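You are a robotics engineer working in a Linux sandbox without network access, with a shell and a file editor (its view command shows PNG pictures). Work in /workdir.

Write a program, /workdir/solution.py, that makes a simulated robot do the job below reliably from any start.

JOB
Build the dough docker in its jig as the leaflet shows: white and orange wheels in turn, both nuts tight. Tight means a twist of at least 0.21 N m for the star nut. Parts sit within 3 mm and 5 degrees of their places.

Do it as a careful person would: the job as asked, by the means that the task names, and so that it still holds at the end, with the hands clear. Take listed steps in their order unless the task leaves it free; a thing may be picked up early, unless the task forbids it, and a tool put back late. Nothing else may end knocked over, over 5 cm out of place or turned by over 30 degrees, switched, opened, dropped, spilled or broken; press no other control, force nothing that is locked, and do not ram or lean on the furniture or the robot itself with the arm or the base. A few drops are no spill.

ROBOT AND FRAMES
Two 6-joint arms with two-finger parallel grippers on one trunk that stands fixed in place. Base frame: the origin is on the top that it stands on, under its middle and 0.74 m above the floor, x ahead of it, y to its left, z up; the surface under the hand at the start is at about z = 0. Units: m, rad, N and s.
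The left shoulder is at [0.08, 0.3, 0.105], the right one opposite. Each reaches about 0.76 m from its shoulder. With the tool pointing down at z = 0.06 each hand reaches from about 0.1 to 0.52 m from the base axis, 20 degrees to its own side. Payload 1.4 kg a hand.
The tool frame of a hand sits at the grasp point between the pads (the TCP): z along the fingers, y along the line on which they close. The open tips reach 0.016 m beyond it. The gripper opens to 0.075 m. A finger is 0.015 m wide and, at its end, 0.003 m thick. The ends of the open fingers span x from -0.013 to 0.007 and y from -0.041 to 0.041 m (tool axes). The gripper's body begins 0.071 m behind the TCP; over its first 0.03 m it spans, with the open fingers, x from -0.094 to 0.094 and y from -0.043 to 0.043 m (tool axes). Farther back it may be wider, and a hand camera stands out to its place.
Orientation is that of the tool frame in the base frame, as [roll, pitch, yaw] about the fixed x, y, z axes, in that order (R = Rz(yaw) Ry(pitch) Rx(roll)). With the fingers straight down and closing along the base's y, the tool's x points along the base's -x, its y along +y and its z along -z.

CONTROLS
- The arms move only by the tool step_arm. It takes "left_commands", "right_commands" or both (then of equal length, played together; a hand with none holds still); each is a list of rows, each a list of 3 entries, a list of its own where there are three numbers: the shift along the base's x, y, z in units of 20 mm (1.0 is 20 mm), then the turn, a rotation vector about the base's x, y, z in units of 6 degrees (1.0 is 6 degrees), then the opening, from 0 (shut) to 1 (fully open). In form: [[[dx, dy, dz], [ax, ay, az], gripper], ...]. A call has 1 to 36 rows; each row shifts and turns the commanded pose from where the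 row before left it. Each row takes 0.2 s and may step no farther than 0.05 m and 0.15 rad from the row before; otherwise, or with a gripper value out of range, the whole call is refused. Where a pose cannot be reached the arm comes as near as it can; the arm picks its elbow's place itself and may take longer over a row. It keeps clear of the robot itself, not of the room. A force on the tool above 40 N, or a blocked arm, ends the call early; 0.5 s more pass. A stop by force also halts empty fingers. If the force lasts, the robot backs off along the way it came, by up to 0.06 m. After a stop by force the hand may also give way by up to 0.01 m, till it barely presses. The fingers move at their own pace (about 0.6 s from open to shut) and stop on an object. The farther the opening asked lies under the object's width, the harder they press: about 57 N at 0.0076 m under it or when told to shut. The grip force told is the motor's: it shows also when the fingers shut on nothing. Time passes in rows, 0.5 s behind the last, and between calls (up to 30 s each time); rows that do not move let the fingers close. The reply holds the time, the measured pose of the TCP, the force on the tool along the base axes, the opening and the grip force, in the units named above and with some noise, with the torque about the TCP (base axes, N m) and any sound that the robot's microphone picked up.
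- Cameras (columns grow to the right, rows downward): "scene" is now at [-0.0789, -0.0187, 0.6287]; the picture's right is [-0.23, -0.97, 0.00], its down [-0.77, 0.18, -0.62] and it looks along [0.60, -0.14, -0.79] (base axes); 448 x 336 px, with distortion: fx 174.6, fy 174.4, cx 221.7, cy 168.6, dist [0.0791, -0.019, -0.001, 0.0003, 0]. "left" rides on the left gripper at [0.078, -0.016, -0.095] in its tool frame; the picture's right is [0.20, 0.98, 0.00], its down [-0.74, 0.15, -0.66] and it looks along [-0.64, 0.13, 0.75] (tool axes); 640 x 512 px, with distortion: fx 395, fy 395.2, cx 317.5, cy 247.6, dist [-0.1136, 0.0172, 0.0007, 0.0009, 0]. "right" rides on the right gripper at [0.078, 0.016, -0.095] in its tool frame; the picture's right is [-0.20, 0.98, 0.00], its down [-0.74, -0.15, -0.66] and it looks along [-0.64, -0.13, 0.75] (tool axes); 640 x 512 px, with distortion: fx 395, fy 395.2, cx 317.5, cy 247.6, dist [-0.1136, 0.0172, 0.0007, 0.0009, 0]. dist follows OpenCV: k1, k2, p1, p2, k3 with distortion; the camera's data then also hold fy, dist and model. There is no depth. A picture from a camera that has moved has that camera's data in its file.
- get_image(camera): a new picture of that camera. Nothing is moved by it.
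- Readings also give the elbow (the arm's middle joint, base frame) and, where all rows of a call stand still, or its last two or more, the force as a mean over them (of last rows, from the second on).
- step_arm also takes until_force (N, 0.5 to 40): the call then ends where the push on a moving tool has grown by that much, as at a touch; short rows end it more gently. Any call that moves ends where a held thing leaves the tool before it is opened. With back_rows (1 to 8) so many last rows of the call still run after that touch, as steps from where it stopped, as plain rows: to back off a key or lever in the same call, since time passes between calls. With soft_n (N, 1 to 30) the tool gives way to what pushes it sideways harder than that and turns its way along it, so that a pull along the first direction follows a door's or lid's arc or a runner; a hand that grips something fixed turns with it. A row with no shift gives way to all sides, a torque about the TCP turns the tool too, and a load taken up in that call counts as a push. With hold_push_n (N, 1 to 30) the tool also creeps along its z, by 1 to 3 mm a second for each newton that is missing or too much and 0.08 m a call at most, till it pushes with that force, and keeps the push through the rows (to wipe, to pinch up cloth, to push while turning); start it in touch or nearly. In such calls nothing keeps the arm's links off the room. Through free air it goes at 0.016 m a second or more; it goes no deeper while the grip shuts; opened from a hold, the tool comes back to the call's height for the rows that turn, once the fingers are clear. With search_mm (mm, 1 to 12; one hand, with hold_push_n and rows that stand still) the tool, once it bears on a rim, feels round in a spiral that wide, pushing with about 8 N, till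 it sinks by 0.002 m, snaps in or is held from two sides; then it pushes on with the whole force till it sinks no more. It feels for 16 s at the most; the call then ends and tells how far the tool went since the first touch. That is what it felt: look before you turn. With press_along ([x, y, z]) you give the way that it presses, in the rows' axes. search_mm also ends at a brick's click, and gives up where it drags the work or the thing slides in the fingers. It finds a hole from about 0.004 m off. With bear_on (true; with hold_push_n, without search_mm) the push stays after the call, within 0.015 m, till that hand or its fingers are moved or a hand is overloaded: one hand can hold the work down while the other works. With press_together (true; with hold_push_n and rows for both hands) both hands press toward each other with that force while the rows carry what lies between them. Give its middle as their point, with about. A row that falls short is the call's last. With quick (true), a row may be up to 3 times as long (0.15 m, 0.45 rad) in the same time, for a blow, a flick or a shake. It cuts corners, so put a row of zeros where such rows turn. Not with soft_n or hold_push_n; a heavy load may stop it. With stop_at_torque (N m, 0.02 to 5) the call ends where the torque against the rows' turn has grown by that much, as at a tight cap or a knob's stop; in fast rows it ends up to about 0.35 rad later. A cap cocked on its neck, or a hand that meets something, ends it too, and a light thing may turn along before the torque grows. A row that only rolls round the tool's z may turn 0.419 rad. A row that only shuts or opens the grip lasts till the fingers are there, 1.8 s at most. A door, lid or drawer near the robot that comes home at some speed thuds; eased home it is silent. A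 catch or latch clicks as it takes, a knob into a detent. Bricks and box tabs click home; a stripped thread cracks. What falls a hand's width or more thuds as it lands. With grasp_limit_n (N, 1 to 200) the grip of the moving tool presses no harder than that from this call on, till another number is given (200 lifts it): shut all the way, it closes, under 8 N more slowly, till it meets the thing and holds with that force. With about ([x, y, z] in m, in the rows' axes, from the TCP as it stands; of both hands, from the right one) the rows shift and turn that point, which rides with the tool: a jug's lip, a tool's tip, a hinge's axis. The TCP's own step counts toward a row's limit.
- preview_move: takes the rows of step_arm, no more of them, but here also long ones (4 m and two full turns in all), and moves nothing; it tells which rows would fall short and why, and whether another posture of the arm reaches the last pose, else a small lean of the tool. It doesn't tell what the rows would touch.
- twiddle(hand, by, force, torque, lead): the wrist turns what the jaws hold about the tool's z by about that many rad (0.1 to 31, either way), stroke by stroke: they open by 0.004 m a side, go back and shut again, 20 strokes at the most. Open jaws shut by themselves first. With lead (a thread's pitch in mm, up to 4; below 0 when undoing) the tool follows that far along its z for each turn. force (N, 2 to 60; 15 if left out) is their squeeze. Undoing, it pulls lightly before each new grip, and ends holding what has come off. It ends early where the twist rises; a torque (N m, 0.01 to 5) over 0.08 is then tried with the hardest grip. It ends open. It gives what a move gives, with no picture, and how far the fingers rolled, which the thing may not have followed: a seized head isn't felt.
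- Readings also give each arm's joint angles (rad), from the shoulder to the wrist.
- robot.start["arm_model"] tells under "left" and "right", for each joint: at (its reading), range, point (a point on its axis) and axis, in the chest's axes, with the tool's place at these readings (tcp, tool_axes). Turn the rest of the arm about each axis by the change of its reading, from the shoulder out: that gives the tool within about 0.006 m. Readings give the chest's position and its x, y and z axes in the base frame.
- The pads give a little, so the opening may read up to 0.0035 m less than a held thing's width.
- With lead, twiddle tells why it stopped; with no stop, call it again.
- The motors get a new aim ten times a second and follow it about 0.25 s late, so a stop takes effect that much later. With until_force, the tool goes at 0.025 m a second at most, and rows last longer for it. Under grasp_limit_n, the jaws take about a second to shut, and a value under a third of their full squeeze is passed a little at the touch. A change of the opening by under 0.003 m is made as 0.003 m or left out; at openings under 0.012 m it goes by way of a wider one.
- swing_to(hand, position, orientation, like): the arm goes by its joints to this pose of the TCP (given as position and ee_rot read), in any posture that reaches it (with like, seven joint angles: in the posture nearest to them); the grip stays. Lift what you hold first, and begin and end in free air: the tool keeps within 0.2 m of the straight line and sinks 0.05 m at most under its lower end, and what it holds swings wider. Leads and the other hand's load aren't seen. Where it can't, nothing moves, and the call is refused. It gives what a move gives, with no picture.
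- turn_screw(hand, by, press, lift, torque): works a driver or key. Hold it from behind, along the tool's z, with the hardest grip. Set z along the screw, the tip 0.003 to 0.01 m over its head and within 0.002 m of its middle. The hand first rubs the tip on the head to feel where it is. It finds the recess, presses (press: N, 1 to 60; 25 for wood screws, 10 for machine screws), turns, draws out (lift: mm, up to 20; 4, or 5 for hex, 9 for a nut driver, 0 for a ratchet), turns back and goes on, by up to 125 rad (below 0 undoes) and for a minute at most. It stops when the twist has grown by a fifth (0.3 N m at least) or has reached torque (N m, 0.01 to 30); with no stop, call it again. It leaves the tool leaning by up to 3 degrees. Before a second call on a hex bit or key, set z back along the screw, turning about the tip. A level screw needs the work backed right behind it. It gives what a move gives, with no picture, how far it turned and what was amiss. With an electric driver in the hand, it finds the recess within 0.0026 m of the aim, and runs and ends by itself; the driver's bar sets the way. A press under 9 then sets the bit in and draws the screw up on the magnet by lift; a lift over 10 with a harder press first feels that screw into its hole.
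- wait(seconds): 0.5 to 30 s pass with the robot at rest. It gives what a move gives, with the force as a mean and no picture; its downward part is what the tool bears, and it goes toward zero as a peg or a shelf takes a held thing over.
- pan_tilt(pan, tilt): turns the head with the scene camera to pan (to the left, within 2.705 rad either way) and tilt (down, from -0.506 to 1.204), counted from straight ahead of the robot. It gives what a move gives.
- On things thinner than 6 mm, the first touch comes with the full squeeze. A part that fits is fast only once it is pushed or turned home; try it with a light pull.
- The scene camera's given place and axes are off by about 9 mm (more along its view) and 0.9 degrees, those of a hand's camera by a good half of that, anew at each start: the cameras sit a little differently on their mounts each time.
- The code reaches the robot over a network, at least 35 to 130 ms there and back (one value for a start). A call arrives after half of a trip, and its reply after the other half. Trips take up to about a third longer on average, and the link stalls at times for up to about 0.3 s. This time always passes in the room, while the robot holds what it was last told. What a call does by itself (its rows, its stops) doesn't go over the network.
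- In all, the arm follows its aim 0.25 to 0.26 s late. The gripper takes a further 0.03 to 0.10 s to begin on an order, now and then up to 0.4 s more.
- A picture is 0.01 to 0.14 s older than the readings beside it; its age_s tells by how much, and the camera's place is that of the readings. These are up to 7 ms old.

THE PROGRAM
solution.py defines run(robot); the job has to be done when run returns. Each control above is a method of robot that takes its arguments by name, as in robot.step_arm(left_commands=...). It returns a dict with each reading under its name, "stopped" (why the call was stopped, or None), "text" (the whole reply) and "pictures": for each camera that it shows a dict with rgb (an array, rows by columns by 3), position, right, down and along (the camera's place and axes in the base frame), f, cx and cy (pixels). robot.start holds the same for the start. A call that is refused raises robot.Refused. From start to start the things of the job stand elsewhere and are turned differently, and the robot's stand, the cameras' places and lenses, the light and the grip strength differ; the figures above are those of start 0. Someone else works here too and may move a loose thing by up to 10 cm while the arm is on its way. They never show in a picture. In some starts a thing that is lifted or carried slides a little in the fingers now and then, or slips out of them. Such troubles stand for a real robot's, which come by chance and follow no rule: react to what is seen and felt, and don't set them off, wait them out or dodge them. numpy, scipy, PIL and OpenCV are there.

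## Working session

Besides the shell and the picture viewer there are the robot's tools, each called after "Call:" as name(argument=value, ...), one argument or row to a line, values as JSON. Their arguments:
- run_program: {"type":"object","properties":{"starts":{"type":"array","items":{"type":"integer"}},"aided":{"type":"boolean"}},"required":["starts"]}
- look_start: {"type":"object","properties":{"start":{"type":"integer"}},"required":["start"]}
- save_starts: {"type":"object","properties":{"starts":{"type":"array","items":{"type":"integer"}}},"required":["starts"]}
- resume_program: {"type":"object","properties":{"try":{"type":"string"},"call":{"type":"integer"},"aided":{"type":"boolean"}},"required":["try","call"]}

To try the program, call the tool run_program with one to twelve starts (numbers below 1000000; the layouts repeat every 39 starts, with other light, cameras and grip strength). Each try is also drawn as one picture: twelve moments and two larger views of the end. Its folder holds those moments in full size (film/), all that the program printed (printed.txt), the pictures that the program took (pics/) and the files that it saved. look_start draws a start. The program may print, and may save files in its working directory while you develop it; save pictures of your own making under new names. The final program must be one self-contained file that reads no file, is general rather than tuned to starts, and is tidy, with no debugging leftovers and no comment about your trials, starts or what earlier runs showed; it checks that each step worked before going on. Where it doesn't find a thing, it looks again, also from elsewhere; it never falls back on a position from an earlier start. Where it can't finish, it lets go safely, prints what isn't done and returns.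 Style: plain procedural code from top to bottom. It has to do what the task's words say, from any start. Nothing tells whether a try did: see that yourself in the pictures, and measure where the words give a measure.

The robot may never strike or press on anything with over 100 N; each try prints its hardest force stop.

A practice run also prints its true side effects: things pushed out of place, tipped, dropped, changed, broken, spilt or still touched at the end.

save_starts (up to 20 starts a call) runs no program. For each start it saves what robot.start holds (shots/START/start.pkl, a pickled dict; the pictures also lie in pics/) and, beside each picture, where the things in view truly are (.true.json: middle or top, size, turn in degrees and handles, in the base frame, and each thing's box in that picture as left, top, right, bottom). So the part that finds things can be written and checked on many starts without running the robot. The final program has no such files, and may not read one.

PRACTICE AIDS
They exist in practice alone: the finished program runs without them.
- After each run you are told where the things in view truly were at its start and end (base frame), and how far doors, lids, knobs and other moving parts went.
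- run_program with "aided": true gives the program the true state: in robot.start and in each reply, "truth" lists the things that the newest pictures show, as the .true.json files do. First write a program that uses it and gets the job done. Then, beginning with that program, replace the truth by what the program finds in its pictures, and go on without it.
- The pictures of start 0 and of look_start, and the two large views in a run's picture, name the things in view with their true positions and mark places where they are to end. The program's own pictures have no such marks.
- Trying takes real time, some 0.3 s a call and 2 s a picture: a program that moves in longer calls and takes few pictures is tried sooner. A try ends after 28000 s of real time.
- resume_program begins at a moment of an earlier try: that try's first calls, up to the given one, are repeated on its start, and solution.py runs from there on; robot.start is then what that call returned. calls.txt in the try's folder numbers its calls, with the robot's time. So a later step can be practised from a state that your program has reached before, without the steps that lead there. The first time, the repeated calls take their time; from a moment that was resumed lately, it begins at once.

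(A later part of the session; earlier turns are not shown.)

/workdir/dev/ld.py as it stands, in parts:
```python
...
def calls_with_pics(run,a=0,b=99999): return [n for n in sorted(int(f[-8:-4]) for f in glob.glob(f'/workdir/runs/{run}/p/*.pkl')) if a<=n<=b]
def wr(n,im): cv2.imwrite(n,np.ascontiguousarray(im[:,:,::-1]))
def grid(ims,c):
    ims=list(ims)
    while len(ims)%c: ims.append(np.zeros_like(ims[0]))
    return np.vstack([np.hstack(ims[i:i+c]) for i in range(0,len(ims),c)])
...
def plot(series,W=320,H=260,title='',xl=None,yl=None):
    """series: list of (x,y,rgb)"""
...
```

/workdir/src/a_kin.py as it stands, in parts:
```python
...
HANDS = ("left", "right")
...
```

```bash
cd /workdir; cat src/j_seat.py src/k_nut.py src/l_run.py; cat dev/h.py dev/x_quick.py
```

```text
# ---------------------------------------------------------------- putting parts in their places

BOLT_TIP = 0.15 * Z
NUT_CATCHES = 0.0077  # how far over its seat a nut sinks onto the thread


def seat_bolt(robot, hand, seat):
    """Leans the bolt so that a corner of its head dips into the pocket, slides that corner home and rights the bolt."""
    bolt, pocket = ARM[hand]["held"], seat
    corner = -np.sign(bolt["in hand"][0, :3] + 0.3 * bolt["in hand"][1, :3]) * [1, 1, 0] / np.sqrt(2)

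    def leaning(shift, height, lean):
        return carrying(hand, pocket @ pose(shift * corner + height * Z, rotmat(lean * DEG * np.cross(Z, corner))))

    def head():
        return difference(pocket, held_pose(hand))[:3]

    for start in (-0.0035, -0.005, -0.002, -0.0035, -0.0065):
        slide(robot, hand, leaning(start, 0.016, 8), 0.004, free=True)
        view = look(robot, hand)
        if not locate_in_hand(view):
            return False
        spread = np.diag([0.001] * 3 + [0.004] * 3)
        jig = refine(view, SHAPES["jig"], WORLD["jig"], WORLD["jig"], spread, in_the_way(view, ["jig"]), 5)
        if jig and jig["score"] > 0.6:
            pocket = pose(apply(jig["pose"] @ inverse(WORLD["jig"]), seat[:3, 3]), seat[:3, :3])
        print("pocket", jig and jig["score"], mm(seat, pocket))  # DEV
        point = bolt["in hand"][:3, 3]
        settle(robot, hand, leaning(start, 0.0115, 8), point, (0.7, 0.7, 1), 3)
        print("  over", head() * 1000, corner)  # DEV
        slide(robot, hand, leaning(start, 0.0075, 8), 0.002)
        print("  touch", head() * 1000, feel(hand))  # DEV
        for push in (0.8, 1.4, 2.0, 2.8):
            if head()[2] < 0.005 or head() @ corner > 0.004 or not holding(hand):
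                break
            way = pocket[:3, :3] @ (0.005 * corner - head() * [1, 1, 0])
            press(robot, hand, leaning(0.001, head()[2] - 0.0005, 8), point, push * way / np.linalg.norm(way) - 2 * Z)
            print("  pushed", push, head() * 1000, feel(hand))  # DEV
        if not holding(hand):
            return False
        if head()[2] < 0.0065:
            press(robot, hand, leaning(0, 0, 0), point, -2 * Z)
            print("bolt in", mm(pocket, held_pose(hand)), feel(hand))  # DEV
            if head()[2] < 0.004:
                return holding(hand)
        lift(robot, hand, 0.014 - head()[2])
    return False


def sight_line(view, bolt, radius):
    """A list of the camera's place and the direction in which it sees a bolt's tip; empty if it does not."""
    fit, eye = fit_thread(view, bolt, radius), view["camera"][:3, 3]
    ray = fit and apply(fit["pose"], BOLT_TIP) - eye
    return [(eye, ray / np.linalg.norm(ray))] if fit else []


def meeting_point(lines, guess, spread):
    """The point nearest to lines of sight and to a guess, which is good to `spread` along x, y and z."""
    normal, pull = np.diag(np.array(spread) ** -2.0), np.zeros(3)
    for eye, ray in lines:
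        across = (np.eye(3) - np.outer(ray, ray)) / 0.0004 ** 2
        normal, pull = normal + across, pull + across @ (eye - guess)
    return guess + np.linalg.solve(normal, pull)


def bolts_for(kind, seat):
    """The seated bolts that pass through a part at this seat."""
    reach = 0.035 if kind == "side arm" else 0.015
    return [bolt for bolt in seated("bolt") if np.linalg.norm(bolt["seat"][:2, 3] - seat[:2, 3]) < reach]


def on_tips(seat, tips):
    """The seat, lifted to the tips of its bolts and shifted and turned to where they are."""
    span = (tips[0] - tips[-1]) @ seat[:3, :3]
    return pose(tips.mean(0), seat[:3, :3] @ turn(Z, np.arctan(span[1] / (span[0] + 1e-9))))


def sight_tips(robot, hand, seat, bolts, tips, spread):
    """Where the bolts' tips are, seen from just over them or, if the held part hides one, from beside them.

    None if the held part is not seen.
    """
    lines, across = [[] for _ in bolts], turn(Z, azimuth_of(tool_pose(hand))) @ Y
    for aside in (0, 0.028, -0.028):
        slide(robot, hand, carrying(hand, pose(aside * across + 0.015 * Z) @ on_tips(seat, tips)), 0.005, free=True)
        view = look(robot, hand)
        if not locate_in_hand(view):
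            return None
        lines = [own or sight_line(view, bolt, 0.008) for bolt, own in zip(bolts, lines)]
        if all(lines):
            break
    print("tips", aside, [len(own) for own in lines], 1000 * (np.array([meeting_point(own, tip, spread) for own, tip in zip(lines, tips)]) - tips).ravel())  # DEV
    return np.array([meeting_point(own, tip, spread) for own, tip in zip(lines, tips)])


def sinks(robot, hand, entry, depth, least):
    """Lowers the held part by a depth from this pose and tells whether it gets down by `least`."""
    slide(robot, hand, carrying(hand, raised(entry, -depth)), 0.002)
    print("entered", holding(hand) and mm(entry, held_pose(hand)), feel(hand))  # DEV
    return holding(hand) and held_pose(hand)[2, 3] < entry[2, 3] - least


def thread_on(robot, hand, seat, drop):
    """Sets a part on the tips of its bolts and takes it down them, to `drop` above its seat.

    The camera tells least about the distance to a tip. A miss tells the tip's height, and with it that distance;
    after further misses the aim is varied.
    """
    thing = ARM[hand]["held"]
    bolts = bolts_for(thing["kind"], seat)
    tips, spread = np.array([apply(bolt["pose"], BOLT_TIP) for bolt in bolts]), (0.001, 0.001, 0.001)
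    for along, across in ((0, 0), (0, 0), (2, 0), (-2, 0), (0, 2), (0, -2), (4, 0), (-4, 0)):
        tips = sight_tips(robot, hand, seat, bolts, tips, spread)
        if tips is None:
            return False
        entry = pose(turn(Z, azimuth_of(tool_pose(hand))) @ [along, across, 0] / 1000) @ on_tips(seat, tips)
        slide(robot, hand, carrying(hand, raised(entry, 0.005)), 0.004, free=True)
        settle(robot, hand, carrying(hand, raised(entry, 0.003)), thing["in hand"][:3, 3], (0.6, 0.6, 1.2), 4)
        print("over", mm(entry, held_pose(hand)), aim_error(robot, hand, bolts))  # DEV
        if sinks(robot, hand, entry, 0.007, 0.0027):
            if thing["kind"] == "nut":
                return True
            if sinks(robot, hand, entry, 0.014, 0.009):
                slide(robot, hand, carrying(hand, raised(seat, drop)), 0.005)
                print("down", holding(hand) and mm(seat, held_pose(hand)), drop, feel(hand))  # DEV
                return holding(hand)
        if not holding(hand):
            return False
        touch = held_pose(hand)[2, 3]
        lift(robot, hand, entry[2, 3] + 0.008 - touch)
        tips[:, 2], spread = np.clip(touch + 0.0004, BOLT_TOP - 0.004, BOLT_TOP + 0.004), (0.003, 0.003, 0.0003)
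    return False


def mount_part(robot, hand, seat):
    """Carries the held part to its seat. True if it has let go of it there."""
    thing, choice = ARM[hand]["held"], choose_turn(hand, seat)
    if choice is None:
        return False
    kind, (seat, drop) = thing["kind"], choice
    if not travel(robot, hand, backward(hand, carrying(hand, raised(seat, entry_height(kind, seat) + 0.016)))):
        return False
    placed = holding(hand) and (seat_bolt(robot, hand, seat) if kind == "bolt" else thread_on(robot, hand, seat, drop))
    if placed:
        let_go(robot, hand, raised(seat, NUT_CATCHES * (kind == "nut")), BOLT_TOP)
    return placed


def views_of_stack(robot, hand, points, count):
    """Yields pictures of these points from different sides."""
    options, rays = postures_seeing(hand, points, 0.17, 0.27, 0.02), []
    if len(options):
        lines = points.mean(0) - (forward(hand, options) @ mount(hand))[:, :3, 3]
        lines /= np.linalg.norm(lines, axis=1)[:, None]
    for _ in range(count * (len(options) > 0)):
        alike = np.max([np.abs(lines[:, 2] + 0.7)] + [np.abs(lines @ ray) for ray in rays], axis=0)
        best = (alike + 0.08 * np.linalg.norm(options - joints(hand), axis=1)).argmin()
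        rays.append(lines[best])
        if travel(robot, hand, options[best]):
            yield look(robot, hand)


def inspect(robot, hand, thing, seat, looks):
    """Whether a part is seen at its seat. It also finds where the bolts' tips now are."""
    kind, seen = thing["kind"], False
    bolts = seated("bolt") + [thing] * (kind == "bolt")
    thing["pose"] = spun(seat, (heading(thing["pose"]) - heading(seat)) * (kind in ("wheel", "nut")))
    tips = [apply(bolt.get("seat", seat), BOLT_TIP) for bolt in bolts]
    points = np.vstack(tips + [apply(seat, box((-0.025, 0.025), (-0.025, 0.025), [0.015 if kind != "bolt" else 0.14]))])
    lines = [[] for _ in bolts]
    for number, view in enumerate(views_of_stack(robot, hand, points, looks)):
        for bolt, own in zip(bolts, lines):
            own += sight_line(view, bolt, 0.01)
        if kind == "bolt":
            miss = meeting_point(lines[-1], tips[-1], (0.01, 0.01, 0.01)) - tips[-1]
            seen = len(lines[-1]) > 1 and abs(miss[2]) < 0.004 and np.linalg.norm(miss) < 0.008
            print("inspect bolt", len(lines[-1]), miss * 1000)  # DEV
        else:
            yaws = np.array(LOOKS[kind][2] if kind in ("wheel", "nut") else (-3, 0, 3)) * DEG
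            fit = fit_near(view, kind, thing["colour"], thing["pose"], 0.005, yaws, standing(0.002, 0.03),
                           in_the_way(view, [thing]))
            print("inspect", kind, fit and (round(float(fit["score"]), 2), mm(seat, fit["pose"])))  # DEV
            if fit and (np.abs(fit["pose"][:3, 3] - seat[:3, 3]) < [0.007, 0.007, 0.005]).all():
                thing["pose"], seen = fit["pose"], True
        if seen and number > 0:
            break
    for bolt, own, tip in zip(bolts, lines, tips):
        lean = (meeting_point(own, tip, (0.004, 0.004, 0.002)) - tip) / BOLT_TIP[2]
        print("lean", len(own), lean * 150)  # DEV
        bolt["pose"] = pose(tip - BOLT_TIP, rotmat(np.cross(Z, lean)) @ bolt.get("seat", seat)[:3, :3])
    return seen


# ---------------------------------------------------------------- tightening the nuts
# The wrist cannot point straight down at this height, so the tilted hand swings round the bolt.

STROKE, PITCH = 120 * DEG, 0.00125
TIGHT = 0.37  # N m over the wrist's own friction


def plan_strokes(nut):
    """The hand, its pose on the nut and the azimuth from which a stroke goes best."""
    azimuths, options = np.arange(36) * 10 * DEG, []
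    for hand in WORLD["hands"]:
        for hold in holds_of([0], (22, 18, 26, 30), GRIPS["nut"]["spots"])[0]:
            tools = pose(nut["seat"][:3, 3], turn(Z, azimuths)) @ hold
            margin, room = columns(hand, tools, np.array([[0, NUT_CATCHES, 0.035]]), opening("nut"), [nut])
            cost = strain(margin.min(1), np.minimum(room.min(1) + 0.005, 0.008))
            cost = np.max([np.roll(cost, i) for i in range(13)], axis=0)
            options.append((cost.min() + 0.02 * len(options), hand, hold, azimuths[cost.argmin()]))
    return min(options, key=lambda option: option[0])


def swing(robot, hand, hold, start, end, centre, sink=0.0):
    """Swings the hand round the vertical through a point. It gives the twist that is then felt, clockwise."""
    share = np.linspace(0, 1, int(abs(end - start) / 0.14) + 2)[1:]
    poses = pose(centre - np.outer(share, sink * Z), turn(Z, start + share * (end - start)))
    follow(robot, hand, backward(hand, poses @ hold))
    return ARM[hand]["reply"][hand + "_moment"][2]


def tighten(robot, nut, height):
    """Runs a nut down from this height over its seat with a grip that slips, then twists it tight with a firm one."""
    cost, hand, hold, first = plan_strokes(nut)
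    centre, last = nut["seat"][:3, 3] + height * Z, first - STROKE
    print("strokes", cost, hand, first / DEG, np.arcsin(hold[2, 0]) / -DEG)  # DEV
    if not np.isfinite(cost):
        return False
    set_grip(robot, hand, 0.044)
    start = pose(centre, turn(Z, first)) @ hold
    if not travel(robot, hand, backward(hand, raised(start, 0.035 - height))) or not slide(robot, hand, start):
        return False
    stops = np.linspace(first, last, 5)
    friction = np.mean([swing(robot, hand, hold, a, b, centre) for a, b in zip(stops, stops[1:])])
    azimuth, flat, stiff, tight = last, heading(nut["pose"]) + 30 * DEG, height == 0, False
    for _ in range(40):
        if stiff:
            nut["pose"][:3, 3] = centre
            fit = fit_near(look(robot, hand), "nut", "black", nut["pose"], 0.005, np.arange(0, 60, 10) * DEG,
                           standing(0.002, 0.02), [])
            print("nut", fit and (fit["score"], mm(nut["seat"], fit["pose"])))  # DEV
            flat = heading(fit["pose"]) + 30 * DEG if fit else flat
        aligned = first - (first - flat + 1e-6) % (60 * DEG)
        swing(robot, hand, hold, azimuth, aligned, centre)
        if set_grip(robot, hand, 0, 200 if stiff else 14) < 0.02:
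            break
        if stiff:
            for azimuth in np.arange(aligned, last, -4 * DEG)[1:]:
                twist = swing(robot, hand, hold, azimuth + 4 * DEG, azimuth, centre) - friction
                print("  firm %.0f %.2f" % (azimuth / DEG, twist), ARM[hand]["width"])  # DEV
                tight = twist > TIGHT
                if tight:
                    break
        else:
            azimuth, twist = last, swing(robot, hand, hold, aligned, last, centre, 0.0015) - friction
            print("stroke %.2f" % twist, "%.2f" % friction, ARM[hand]["width"], ARM[hand]["reply"][hand + "_finger_force"])  # DEV
        set_grip(robot, hand, 0.044)
        if tight:
            break
        centre[2] = max(centre[2] - PITCH * (aligned - azimuth) / (2 * np.pi), nut["seat"][2, 3])
        flat, stiff = azimuth, twist > 0.12
    set_grip(robot, hand, 0.044)
    lift(robot, hand, 0.035)
    return tight and inspect(robot, hand, nut, nut["seat"], 6)


# ---------------------------------------------------------------- the job

AWKWARD = 15  # a flat part that costs more than this to take is first moved aside


def put_back(robot):
    for hand in HANDS:
        if holding(hand):
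            put_down(robot, hand, ARM[hand]["held"]["pose"])


def clear_way(robot):
    """Moves aside the parts that would be hard to take once the docker stands in the jig."""
    for kind, colour in KINDS:
        for thing in loose(kind, colour):
            if cost_beside_stack(thing) > AWKWARD and not move_aside(robot, thing):
                put_back(robot)


def add_part(robot, step, attempt):
    """Takes a part, puts it in its seat and looks whether it is there."""
    kind, colour, seat = *step[:2], seat_of(step)
    for may_move in (True, False):
        options = [(*choose_grip(thing, seat, attempt), thing) for thing in loose(kind, colour)]
        cost, hand, hold, thing = min(options, key=lambda option: option[0], default=(np.inf, None, None, None))
        if not may_move or cost < 2 * AWKWARD or thing is None or "slot" in thing:
            break
        if not move_aside(robot, thing):
            put_back(robot)
    print("STEP", kind, colour, attempt, "cost %.1f" % cost, hand, hand and (azimuth_of(hold) // DEG, np.arcsin(np.linalg.norm(hold[:2, 2])) // DEG))  # DEV
    if not np.isfinite(cost):
        return False
    if take(robot, hand, thing, hold) or "slot" in thing:
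        for _ in range(3 if "slot" in thing else 1):
            if holding(hand) and mount_part(robot, hand, seat):
                return confirm(robot, hand, thing, seat)
    return False


def confirm(robot, hand, thing, seat):
    """Whether a part that was let go is at its seat. If it is not seen there, nor on the table, it looks once more."""
    resting = raised(seat, NUT_CATCHES * (thing["kind"] == "nut"))
    if not inspect(robot, hand, thing, resting, 4):
        if look_around(robot, 0.0):
            return False
        WORLD["things"].append(thing)
        if not inspect(robot, hand, thing, resting, 8):
            return False
    thing["seat"] = seat
    return True


def build(robot, first=0):
    """Gives the number of steps that are done."""
    for number, step in list(enumerate(STEPS))[first:]:
        checkpoint(number)  # DEV
        for attempt in range(5):
            if add_part(robot, step, attempt):
                break
            put_back(robot)
            if any(map(holding, HANDS)):
                return number
            look_around(robot, 0.06 * attempt - 0.06)
        else:
            return number
        if step[0] == "nut":
            nut = min(seated("nut"), key=lambda nut: np.linalg.norm(nut["seat"] - seat_of(step)))
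            checkpoint(number)  # DEV
            if not tighten(robot, nut, NUT_CATCHES):
                return number
    return len(STEPS)


def run(robot):
    survey(robot)
    vs_truth(); show_cal()  # DEV
    clear_way(robot)
    done = build(robot)
    if done == len(STEPS):
        print(tighten(robot, min(seated("nut"), key=lambda nut: np.linalg.norm(nut["seat"] - seat_of(STEPS[-2]))), 0))
    for hand in WORLD["hands"]:
        park(robot, hand)
    say("done", done)  # DEV

# ======== dev harness
import pickle,time,traceback,builtins,sys,os
np.set_printoptions(precision=2,suppress=True,linewidth=200)
DEV={'calls':0,'truth':{},'pics':[],'t':0.,'out':open('log.txt','w'),'stops':0}
def print(*a,**k): builtins.print('[%d %.0fs]'%(DEV['calls'],DEV['t']),*a,file=DEV['out'],flush=True,**k)
say=builtins.print
class Proxy:
    def __init__(s,r): s.r=r; s.start=r.start; s.Refused=r.Refused
    def __getattr__(s,n):
        def call(**k):
            DEV['calls']+=1
            r=getattr(s.r,n)(**k)
            DEV['t']=r.get('time_s',DEV['t']); DEV['last']=r
            if r.get('truth'): DEV['truth']=r['truth']
            for line in r['text'].split('\n'):
                if any(w in line.lower() for w in('sound','heard','thud','click','slip','left the','crack')): print('!!',line[:200])
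            if r.get('stopped'): print('!! stopped',r['stopped'])
            return r
        return call
_make_view=make_view
def make_view(hand,picture):
    v=_make_view(hand,picture); v['fits']=[]
    d=dict(call=DEV['calls'],hand=hand,slack=v['slack'],width=v['width'],truth=DEV['truth'],errors=ERRORS[hand].copy(),tag=DEV.get('tag',''))
    os.makedirs('p',exist_ok=True); pickle.dump(dict(d,pic=dict(picture)),open('p/%04d.pkl'%DEV['calls'],'wb')); DEV['pics'].append(dict(d,fits=v['fits'])); return v
_refine=refine
def refine(view,model,*a,**k):
    f=_refine(view,model,*a,**k)
    if f and 'fits' in view: view['fits'].append([np.float32(x) for x in f['debug'][:4]]); del view['fits'][:-12]
    return f
def light(v): return {k:x for k,x in v.items() if k not in('colours','rgb','fits')}
def checkpoint(extra=None):
    arm={h:{k:(x if k!='reply' else {a:b for a,b in x.items() if a!='pictures'}) for k,x in dict(a,errors=ERRORS[h]).items()} for h,a in ARM.items()}
    WORLD["rack"]=IN_RACK; pickle.dump((arm,WORLD,[light(v) for v in VIEWS],DEV['calls'],extra),open('ck_%d.pkl'%DEV['calls'],'wb')); print('checkpoint')
def restore(path):
    arm,w,vs,DEV['calls'],extra=pickle.load(open(path,'rb'))
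    for h in HANDS: ARM[h].clear(); ARM[h].update(arm[h]); e=ARM[h].pop('errors'); ERRORS[h][:]=0; ERRORS[h][:len(e)]=e
    WORLD.update(w); IN_RACK[:]=w.get("rack",[]); VIEWS[:]=vs; return extra
def dump():
    for p in DEV['pics']:
        s=1.5; im=cv2.resize(np.asarray(pickle.load(open('p/%04d.pkl'%p['call'],'rb'))['pic']['rgb']),None,fx=s,fy=s,interpolation=cv2.INTER_CUBIC)
        for f in p.pop('fits')[-12:]:
            if f is None: continue
            for u,n,d,c in zip(*f):
                x,y=((u+0.5)*s-0.5).round().astype(int)
                if 0<=x<im.shape[1] and 0<=y<im.shape[0]: im[y,x]=(0,255,0) if abs(d)<0.7 and c>0.4 else (255,0,0) if c>0.4 else (255,255,0)
        im=np.ascontiguousarray(im[::-1,::-1,::-1]); cv2.putText(im,'%d %s %s'%(p['call'],p['hand'][0],p['tag']),(5,im.shape[0]-8),0,0.8,(255,255,255),2)
        cv2.imwrite('v_%04d.jpg'%p['call'],im,[1,93,cv2.IMWRITE_JPEG_SAMPLING_FACTOR,cv2.IMWRITE_JPEG_SAMPLING_FACTOR_444])
def mm(t,o): return difference(t,o)*np.r_[[1000]*3,[1/DEG]*3]
def show_cal():
    sd=np.sqrt(np.diag(np.linalg.inv(WORLD['normal'])))
    for i,h in enumerate(HANDS):
        e=ERRORS[h]; s=sd[30*i:30*i+30].reshape(5,6); print(h,'off',e[0]/DEG,s[0]/DEG,'flex',e[1]/DEG,'bl',e[2]/DEG,'mount',e[3,:3]*1000,s[3,:3]*1000,e[3,3:]/DEG,'foot',e[4,:3]*1000,e[4,3:5]/DEG)
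    print('jig',WORLD['jig'][:2,3]*1000,heading(WORLD['jig'])/DEG,np.array([s['surprise'] for v in VIEWS for s in v['sightings'] if s['of jig']]).round())
def vs_truth():
    T={}
    for p in DEV['pics']:
        for t in p['truth'] or []: T[tuple(t['centre'])]=t
    if not T: return
    C=np.array(list(T))
    for k in WORLD['things']:
        c=apply(k['pose'],SHAPES[k['kind']]['middle']); i=np.linalg.norm(C-c,axis=1).argmin(); print('   ',k['kind'],k['colour'],C[i]*1000,(c-C[i])*1000)
job=run
def main(robot): job(robot)
def run(robot):
    t=time.time()
    try: main(Proxy(robot))
    except Exception: e=traceback.format_exc(); print(e); say(e[-600:])
    checkpoint(); dump(); say('calls',DEV['calls'],'sim %.0f real %.0f cpu %.0f'%(DEV['t'],time.time()-t,time.process_time()),'MB',__import__('resource').getrusage(0).ru_maxrss//1024)
LAGS=[]
_play=play
def play(robot,hand,commands):
    m0=ARM[hand]['motors'].copy(); ok=_play(robot,hand,commands)
    if ok: LAGS.append((DEV['calls'],hand,m0,np.array(commands),backward(hand,read_pose(ARM[hand]['reply'],hand),as_read=True),np.r_[ARM[hand]['reply'][hand+'_contact_force'],ARM[hand]['reply'][hand+'_moment']]))
    return ok
_dump=dump
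def dump(): _dump(); pickle.dump(LAGS,open('lags.pkl','wb'))
def truth(name): return [(np.array(t['centre'])*1000,t['yaw'],t['tilt']) for t in DEV['truth'] or [] if name in t['name']]
def things(kind): return [t for t in WORLD['things'] if t['kind']==kind]
def feel(h): r=ARM[h]['reply']; return np.r_[r[h+'_contact_force'],r[h+'_moment']]
def aim_error(robot,h,bolts):
    if not robot.start.get('truth') and not DEV['truth']: return ''
    look(robot,h); p=held_pose(h); k=ARM[h]['held']['kind']; c=apply(p,SHAPES[k]['middle'])
    T=[t for t in DEV['truth'] or [] if k in t['name']]; B=[t for t in DEV['truth'] or [] if 'long bolt' in t['name']]
    if not T or not B: return 'no truth'
    t=min(T,key=lambda t:np.linalg.norm(t['centre']-c)); off=(c-p[:3,3])[:2]
    B=[min(B,key=lambda t:np.linalg.norm(t['centre'][:2]-b['seat'][:2,3])) for b in bolts]
    e=(np.array(t['centre'][:2])-off-np.mean([b['centre'][:2] for b in B],0))@turn(Z,azimuth_of(tool_pose(h)))[:2,:2]
    return 'true along/across',e*1000,'z',(t['centre'][2]-c[2])*1000//0.1/10
def tighten(robot,nut,height): return True
_travel=travel
def travel(robot,hand,goal):
    ok=_travel(robot,hand,goal)
    if not ok: print('NO ROUTE',hand,joints(hand),goal,traceback.extract_stack()[-2].name)
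    return ok
_look_around=look_around
def look_around(robot,shift):
    print('look around'); checkpoint(); r=_look_around(robot,shift); print('  found',len(WORLD['things'])); return r
```

```bash
cd /workdir; cat dev/ld.py; cat dev/ov.sh dev/lg.sh; cat dev/ed.py; ls dev | tr '\n' ' '; ls runs | tail -30 | tr '\n' ' '; df -h . | tail -1
```

```text
import sys,pickle,time,glob
for f in sorted(glob.glob('/workdir/src/*.py')): exec(compile(open(f).read(),f,'exec'))
np.set_printoptions(precision=2,suppress=True,linewidth=200)
def views(run):
    V=[]
    for h in HANDS: ARM[h].pop('table',None); ERRORS[h][:]=0
    for l in pickle.load(open(f'/workdir/runs/{run}/log.pkl','rb')):
        a=ARM[l['hand']]; a['slack']=l['slack']; a['width']=l['width']; v=make_view(l['hand'],l['pic']); v['log']=l; V.append(v)
    return V
def pic(run,call):
    p=pickle.load(open(f'/workdir/runs/{run}/p/%04d.pkl'%call,'rb')); h=p['hand']; a=ARM[h]; a['slack']=p['slack']; a['width']=p['width']; ERRORS[h][:]=p['errors']
    v=make_view(h,p['pic']); v['log']=p; return v
def calls_with_pics(run,a=0,b=99999): return [n for n in sorted(int(f[-8:-4]) for f in glob.glob(f'/workdir/runs/{run}/p/*.pkl')) if a<=n<=b]
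def wr(n,im): cv2.imwrite(n,np.ascontiguousarray(im[:,:,::-1]))
def grid(ims,c):
    ims=list(ims)
    while len(ims)%c: ims.append(np.zeros_like(ims[0]))
    return np.vstack([np.hstack(ims[i:i+c]) for i in range(0,len(ims),c)])
def overlay(rgb,fits,s=2):
    im=cv2.resize(rgb,None,fx=s,fy=s,interpolation=cv2.INTER_CUBIC)
    for f in fits:
        for u,n,d,c,e in zip(*f['debug']):
            p=tuple(((u+0.5)*s-0.5).round().astype(int)); cv2.circle(im,p,int(s>2),(0,255,0) if abs(d)<0.7 and c>0.4 else (255,0,0) if c>0.4 else (255,255,0),-1) if s>2 else cv2.rectangle(im,p,(p[0]+1,p[1]+1),(0,255,0) if abs(d)<0.7 and c>0.4 else (255,0,0) if c>0.4 else (255,255,0),-1)
    return im
PAL=np.array([(200,200,120),(255,255,255),(255,120,0),(0,60,255),(0,0,0),(120,50,50),(180,130,40)],np.uint8)
def plot(series,W=320,H=260,title='',xl=None,yl=None):
    """series: list of (x,y,rgb)"""
    im=np.full((H,W,3),255,np.uint8); xs=np.concatenate([np.atleast_1d(s[0]) for s in series]); ys=np.concatenate([np.atleast_1d(s[1]) for s in series])
    xl=xl or (np.nanmin(xs),np.nanmax(xs)+1e-9); yl=yl or (np.nanmin(ys),np.nanmax(ys)+1e-9)
    P=lambda x,y:(int(35+(x-xl[0])/(xl[1]-xl[0])*(W-45)),int(H-20-(y-yl[0])/(yl[1]-yl[0])*(H-35)))
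    for k,l in enumerate((xl,yl)):
        st=10**np.floor(np.log10((l[1]-l[0])/3)); st*=min((1,2,5,10),key=lambda m:abs((l[1]-l[0])/st/m-5))
        for t in np.arange(np.ceil(l[0]/st),l[1]/st+1e-9)*st:
            a,b=(P(t,yl[0]),P(t,yl[1])) if k==0 else (P(xl[0],t),P(xl[1],t)); cv2.line(im,a,b,(215,215,215)); cv2.putText(im,'%g'%round(t,6),(a[0]-8,H-5) if k==0 else (1,a[1]+4),0,0.36,(0,0,0))
    for x,y,c in series:
        for a,b in zip(np.atleast_1d(x),np.atleast_1d(y)):
            if np.isfinite(a+b): cv2.circle(im,P(a,b),2,c,-1)
    cv2.putText(im,title,(40,11),0,0.42,(0,0,0)); return im
def load_run(run,ck,keep=lambda p:True):
    arm,w,vs,_,_=pickle.load(open(f'/workdir/runs/{run}/ck_{ck}.pkl','rb')); WORLD.update(w); VIEWS[:]=vs; V=[]
    for h in HANDS: ARM[h].clear(); ARM[h].update(arm[h]); e=ARM[h].pop('errors'); ERRORS[h][:]=0; ERRORS[h][:len(e)]=e
    for p in pickle.load(open(f'/workdir/runs/{run}/log.pkl','rb')):
        if keep(p):
            a=ARM[p['hand']]; a['slack']=p['slack']; a['width']=p['width']; v=make_view(p['hand'],p['pic']); v['log']=p; V.append(v)
    return V
def mm(t,o): return difference(t,o)*np.r_[[1000]*3,[1/DEG]*3]
def show_cal():
    sd=np.sqrt(np.diag(np.linalg.inv(WORLD['normal'])))
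    for i,h in enumerate(HANDS):
        if not ERRORS[h].any(): continue
        e=ERRORS[h]; s=sd[30*i:30*i+30].reshape(5,6); print(h,'off',e[0]/DEG,s[0]/DEG,'flex',e[1]/DEG,'bl',e[2]/DEG,'mount',e[3,:3]*1000,s[3,:3]*1000,e[3,3:]/DEG,'foot',e[4,:3]*1000,e[4,3:5]/DEG)
    print('jig',WORLD['jig'][:2,3]*1000,heading(WORLD['jig'])/DEG,np.array([s.get('surprise',-1) for v in VIEWS for s in v['sightings'] if s['of jig']]).round())
def load_ck(run,ck):
    arm,w,vs,_,x=pickle.load(open(f'/workdir/runs/{run}/ck_{ck}.pkl','rb')); WORLD.update(w); VIEWS[:]=vs
    for h in HANDS: ARM[h].clear(); ARM[h].update(arm[h]); ERRORS[h][:]=ARM[h].pop('errors')
    return x
#!/bin/bash
# one-line overview of runs
cd /workdir; for r in "$@"; do echo "== $r"; python3 - $r <<'P'
import re,sys
out=[]
for l in open(f'runs/{sys.argv[1]}/log.txt'):
    m=re.match(r'\[(\d+) \d+s\] (.*)',l)
    if not m: continue
    c,t=m.groups()
    if t.startswith('STEP'):
        k=re.match(r'STEP (\w+).* (\d) cost (\S+) (\w+)',t); out.append(f'|{c}:{k[1][:2]}{k[2] if k[2]!="0" else ""}{k[4][0].upper()}'+('INF' if k[3]=='inf' else ''))
    elif t.startswith('located') and 'None' in t: out.append('noloc')
    elif t.startswith('over') : out.append('o')
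    elif t.startswith('  over'): out.append('b')
    elif t.startswith('inspect') and 'None' in t: out.append('noinsp')
    elif t.startswith('in hand') and float(t.split()[3])<.6: out.append('ih'+t.split()[3][1:])
    elif t.startswith('  found'): out.append('F'+t.split()[1])
    elif t.startswith('NO ROUTE'): out.append('NR')
    elif t.startswith('move aside'): out.append(f'{c}:aside')
    elif t.startswith('cut short'): out.append('cut')
    elif 'slipped' in t: out.append('SLIP')
    elif t.startswith('!!'): out.append(t.split()[-1])
    elif t.startswith('strokes'): out.append(f'{c}:T')
s=' '.join(out); s=re.sub(r'(\b\S+)(?: \1\b){2,}',lambda m:f'{m[1]}x{len(m[0].split())}',s); print(s)
P
done
#!/bin/bash
# lg.sh run [from to]: compact log
cd /workdir; awk -v a=${2:-0} -v b=${3:-99999} '{n=substr($1,2)+0; if(n>=a&&n<=b)print}' runs/$1/log.txt | grep -v -e '\]     ' -e ' off \[' -e checkpoint -e '\] lean' | sed -e 's/np.float..(//g; s/array(//g; s/  */ /g; s/\[ /[/g; s/ \]/]/g; s/\([0-9]\.[0-9][0-9]\)[0-9]*/\1/g; s/ [0-9]*s\]/]/' | cut -c1-${W:-150}
def sub(f,a,b,n=1):
    f='/workdir/'+f; s=open(f).read(); assert s.count(a)>=1,(f,a); s=s.replace(a,b) if n==0 else s.replace(a,b,n); open(f,'w').write(s)
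def cut(f,a,b,new):
    f='/workdir/'+f; s=open(f).read(); i=s.index(a); j=s.index(b,i) if b else len(s); open(f,'w').write(s[:i]+new+s[j:])
NOTES.md ba1.py ba2.py ba3.py ba4.py crop.py dims.py ed.py gen1.py h.py kin.py lay.py layouts.pkl ld.py lg.sh lib0.py lib1.py m.png m2.png meas.py meas2.py mk.sh mont.py moved.py obs3.pkl old7b.pkl ov.py ov.sh ov0.png ov1.png poses.txt see.sh sightings.pkl sightings_lin.pkl sightings_new.pkl sightings_old.pkl t1.py t10.py t11.py t12.py t13.py t14.py t15.py t16.py t17.py t18.py t19.py t2.py t20.py t21.py t22.py t23.py t24.py t25.py t26.py t27.py t28.py t29.py t3.py t30.py t31.py t32.py t33.py t34.py t35.py t36.py t37.py t38.py t39.py t4.py t40.py t41.py t42.py t43.py t44.py t45.py t46.py t47.py t48.py t49.py t5.py t50.py t51.py t52.py t53.py t54.py t55.py t56.py t57.py t58.py t59.py t6.py t60.py t61.py t62.py t63.py t64.py t65.py t66.py t7.py t8.py t9.py tab.py v_lin.py vis.py why.py x_all.py x_arm.py x_bolt.py x_bolt2.py x_cal.py x_ctl.py x_fric.py x_n.py x_n2.py x_n3.py x_prev.py x_prev2.py x_quick.py x_s.py x_survey.py zoom.py 021_start33 022_start33 022_start34 023_start39 023_start40 023_start41 023_start42 023_start43 023_start44 023_start45 023_start46 023_start47 023_start48 023_start49 023_start50 024_start34 025_start2 026_start107 026_start113 026_start115 026_start116 026_start51 026_start53 026_start80 026_start84 026_start91 026_start94 026_start97 026_start99 old7 /dev/vda        252G   11G   71G  13% /
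```

```bash
cd /workdir; cat dev/t54.py dev/t56.py dev/t66.py; dev/ov.sh runs/026_start* 2>/dev/null | cut -c1-400
```

```text
exec(open('/workdir/dev/ld.py').read())
cv2.setNumThreads(1)
def size_error(v,f):
    cov=np.linalg.inv(f['information']+np.diag([1,1,1,1e4,1e4,1])); return nudged(f['pose'],cov@f['pull'])[2,3]/v['camera'][2,3]
def raw(run,c):
    p=pickle.load(open(f'/workdir/runs/{run}/p/%04d.pkl'%c,'rb')); h=p['hand']; a=ARM[h]; a['slack']=p['slack']; a['width']=p['width']; v=make_view(h,p['pic']); v['log']=p; return v
R={}
for run in sys.argv[1:]:
    t0=time.time(); ck=min(int(f.split('_')[-1][:-4]) for f in glob.glob(f'runs/{run}/ck_*.pkl')); VIEWS.clear(); WORLD.update(jig=None,things=[],hands=[]); T={}; allv=[]
    for h in HANDS: ERRORS[h][:]=USUAL_ERRORS; ARM[h].pop('table',None); ARM[h]['held']=None
    V=[raw(run,c) for c in calls_with_pics(run,0,ck)]
    for h in HANDS:
        own=[v for v in V if v['hand']==h and v['width']<.005][:len(SWEEP)]
        if not own: continue
        for v in own:
            for t in v['log']['truth']: T[t['name'],tuple(t['centre'])]=t
        allv+=own; WORLD['things'].clear(); calibrate_on_table(own); WORLD['hands'].append(h); list_things(allv)
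        for i,v in enumerate([v for v in V if v['hand']==h and v['width']>.07]): place_view(v); sight_jig(v,.025 if i<3 else .012)
    for v in allv: place_view(v)
    WORLD['things'].clear(); fits=[dict(f,d=np.linalg.norm(f['pose'][:3,3]-v['camera'][:3,3]),share=colour_share(v,SHAPES[f['kind']],f['pose'],f['colour']),ring=size_error(v,f)) for v in allv for f in things_in(v,standing(.003,.01))]
    TL=list(T.values()); G={}
    for f in fits:
        t=min(TL,key=lambda t:np.linalg.norm(t['centre'][:2]-f['pose'][:2,3])); G.setdefault((t['name'],tuple(t['centre'][:2]),f['colour']),[]).append(f)
    print(run,'%.0fs'%(time.time()-t0),'foot',[(ERRORS[h][4,:3]*1000).round(1).tolist() for h in WORLD['hands']],'surprise',np.percentile([s['surprise'] for v in VIEWS for s in v['sightings'] if s['of jig']],[50,90,100]).round())
    for (n,c,col),fs in G.items():
        true=n in('side arm','pin wheel','star nut') and np.linalg.norm(fs[0]['pose'][:2,3]-c)<.03 and fs[0]['kind'] in n
        if true: R.setdefault(col,[]).extend((f['ring'],f['d'],f['score']) for f in fs)
        if not true: print('   ','ok ' if true else 'FALSE',n,c,col,[(round(float(f['score']),2),round(float(f['d']),2),round(float(f['share']),2),round(float(f['ring']),2)) for f in fs])
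    for t in TL:
        if t['name'] in('side arm','pin wheel','star nut') and not any(k[:2]==(t['name'],tuple(t['centre'][:2])) for k in G): print('    MISSED',t['name'],t['centre'])
for c,r in R.items(): r=np.array(r); print(c,len(r),'size near',np.percentile(r[r[:,1]<.6,0],[0,2,50,98,100]),'far',np.percentile(r[r[:,1]>.6,0],[0,2,50,98,100]),'score',np.percentile(r[r[:,1]<.6,2],[0,5,50]))
exec(open('/workdir/dev/ld.py').read())
L=pickle.load(open('dev/layouts.pkl','rb')); RACK0=list(IN_RACK)
def setup(s):
    l=L[s]; WORLD['jig']=l['jig'].copy(); y=l['jig'][1,3]; y=min((-.07,.03,.33,.43),key=lambda v:abs(v-y)); WORLD['jig'][:2,3]=.3735,y; T=WORLD['things']; T.clear(); WORLD['wall'][:]=0.7
    WORLD['wall'][int((y+1-.2)*100):int((y+1+.2)*100)]=max(l['leaf']['centre'][0]-.09,max([t['centre'][0]+.03 for t in l['things'] if t['name'] in('side arm','pin wheel','star nut') and abs(t['centre'][1]-y)<.22])) if l['leaf'] else .545
    WORLD['hands']=[h for h in HANDS if np.linalg.norm(WORLD['jig'][:3,3]-BASE[h])<.6]
    for h in HANDS: ARM[h]['motors']=PARKED[h]; ARM[h]['width']=.04; ARM[h]['held']=None
    B=sorted([t for t in l['things'] if t['name']=='long bolt'],key=lambda t:t['centre'][0]); R=pose([*B[0]['centre'][:2],0],turn(Z,(B[0]['yaw']+90)*DEG))@pose([.06,0,0])
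    T.append(dict(kind='rack',colour='wood',pose=R)); T+=[dict(x,pose=R@x['slot']) for x in RACK0]
    for t in l['things']:
        k={'side arm':'side arm','pin wheel':'wheel','star nut':'nut'}.get(t['name'])
        if k: T.append(dict(kind=k,colour=None,pose=pose([*t['centre'][:2],0],turn(Z,t['yaw']*DEG))))
    WORLD['places']=[w[:3,3] for _,w in placed_things()]; WORLD['bare']=area_between(WORLD['places']+[BASE[h] for h in WORLD['hands']],5)
tilt=lambda H:np.arcsin(H[2,0])/-DEG
def aside(t):
    c2,h2,hold2=choose_any_grip(t); p=t['pose'][:2,3].copy()
    if not np.isfinite(c2): return '[%s NOGRIP %.2f %.2f]'%(t['kind'][0],*p)
    sp=choose_spot(h2,t,hold2)
    if sp is not None: t['pose']=sp
    return '[%s%s%.0f/%.0f%s]'%(t['kind'][0],h2[0].upper(),tilt(hold2),c2,'' if sp is not None else 'NOSPOT')
if __name__=='__main__':
  for s in map(int,sys.argv[1:]):
    setup(s); out=[]; t0=time.time()
    for t in WORLD['things'][4:]:
        if cost_beside_stack(t)>AWKWARD: out.append(aside(t))
    for kind,col,x,z in STEPS:
        seat=WORLD['jig']@pose([x,0,z]); c=[t for t in WORLD['things'] if t['kind']==kind and 'seat' not in t]
        if not c: WORLD['things'].append(dict(kind=kind,pose=seat,seat=seat)); out.append('-'); continue
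        cost,h,hold,t=min([(*choose_grip(t,seat),t) for t in c[:2]],key=lambda o:o[0]); pre=''
        if cost>2*AWKWARD and 'slot' not in t: pre=aside(t); cost,h,hold=choose_grip(t,seat)
        if np.isfinite(cost):
            t['in hand']=inverse(hold); ARM[h]['held']=t; r=choose_turn(h,seat); ARM[h]['held']=None
            out.append(pre+'%s%s%.0f/%.0f'%(kind[0],h[0].upper(),tilt(hold),cost)+('d%.0f'%(r[1]*1000) if r[1] else ''))
        else: out.append(pre+'%s!!!(%.2f %.2f %.0f)'%(kind[0],*t['pose'][:2,3],heading(t['pose'])/DEG))
        t['pose']=seat; t['seat']=seat
    print(s,'%.2f'%WORLD['jig'][1,3],' '.join(out),'%.0fs'%(time.time()-t0),flush=True)
import re,sys,glob,numpy as np
np.set_printoptions(precision=1,suppress=True,linewidth=200)
num=lambda s:[float(x) for x in re.findall(r'-?\d+\.\d*(?:e-?\d+)?',s.replace('float64','').replace('float32',''))]
for f in sorted(sum([glob.glob('runs/%s_*/log.txt'%a) for a in sys.argv[1:]],[])):
    n=0; touched=False
    for l in open(f):
        m=re.search(r'\] located (\w+)',l)
        if m and 'None' not in l: kind=m[1]; n=0; touched=False
        if 'entered' in l or 'touch' in l: touched=True
        if 'slipped' in l: print(f[5:-8],l.strip())
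        if '] in hand' in l and not touched and kind not in('bolt','handle'):
            n+=1; v=num(l.split('in hand')[1])
            if len(v)<8 or np.abs(v[2:5]).max()>(2.2 if n==1 else 1.4) or np.abs(v[5:7]).max()>2: print(f[5:-8],l.split()[0],kind,n,v[:2],np.array(v[2:]))
== runs/026_start107
== runs/026_start113
== runs/026_start115
== runs/026_start116
== runs/026_start51
== runs/026_start53
== runs/026_start80
== runs/026_start84
== runs/026_start91
== runs/026_start94
== runs/026_start97
== runs/026_start99
```

```bash
cd /workdir; cat > dev/t67.py <<'E'
exec(open('/workdir/dev/ld.py').read())
ims=[]
for run in sys.argv[1:]:
    S={h:[] for h in HANDS}
    for c in calls_with_pics(run):
        p=pickle.load(open(f'/workdir/runs/{run}/p/%04d.pkl'%c,'rb'))
        rgb = cv2.GaussianBlur(np.asarray(p['pic']["rgb"], np.float32), (0, 0), 0.7) + 3
        smooth = np.log(cv2.GaussianBlur(rgb, (0, 0), 0.9))
        tones = np.dstack([smooth[..., 0] - smooth[..., 1], smooth[..., 1] - smooth[..., 2], smooth[..., 1]])
        sample = tones[::4, ::4].reshape(-1, 3)
        woody = sample[(sample[:, 0] + sample[:, 1] > 0.3) & (sample[:, 1] > 0.18) & (sample[:, 1] < 0.75)]
        woody = woody[woody[:, 2] >= np.median(woody[:, 2]) - 0.15] if len(woody) else woody
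        if len(woody)>2500: S[p['hand']].append(np.r_[c,np.median(woody,0),len(woody)])
    for h in HANDS:
        if len(S[h])<20: continue
        s=np.array(S[h]); m=np.median(s[:16,1:4],0)
        ims.append(plot([(np.arange(len(s)),s[:,1]-m[0],(255,0,0)),(np.arange(len(s)),s[:,2]-m[1],(0,160,0)),(np.arange(len(s)),(s[:,3]-m[2])/3,(0,0,255))],400,200,run[4:]+h[0]+str(m),yl=(-.3,.3)))
wr('/tmp/m.png',grid(ims,4))
E
python3 dev/t67.py $(cd runs; ls -d 026_start*)
```

```text
(no output)
```

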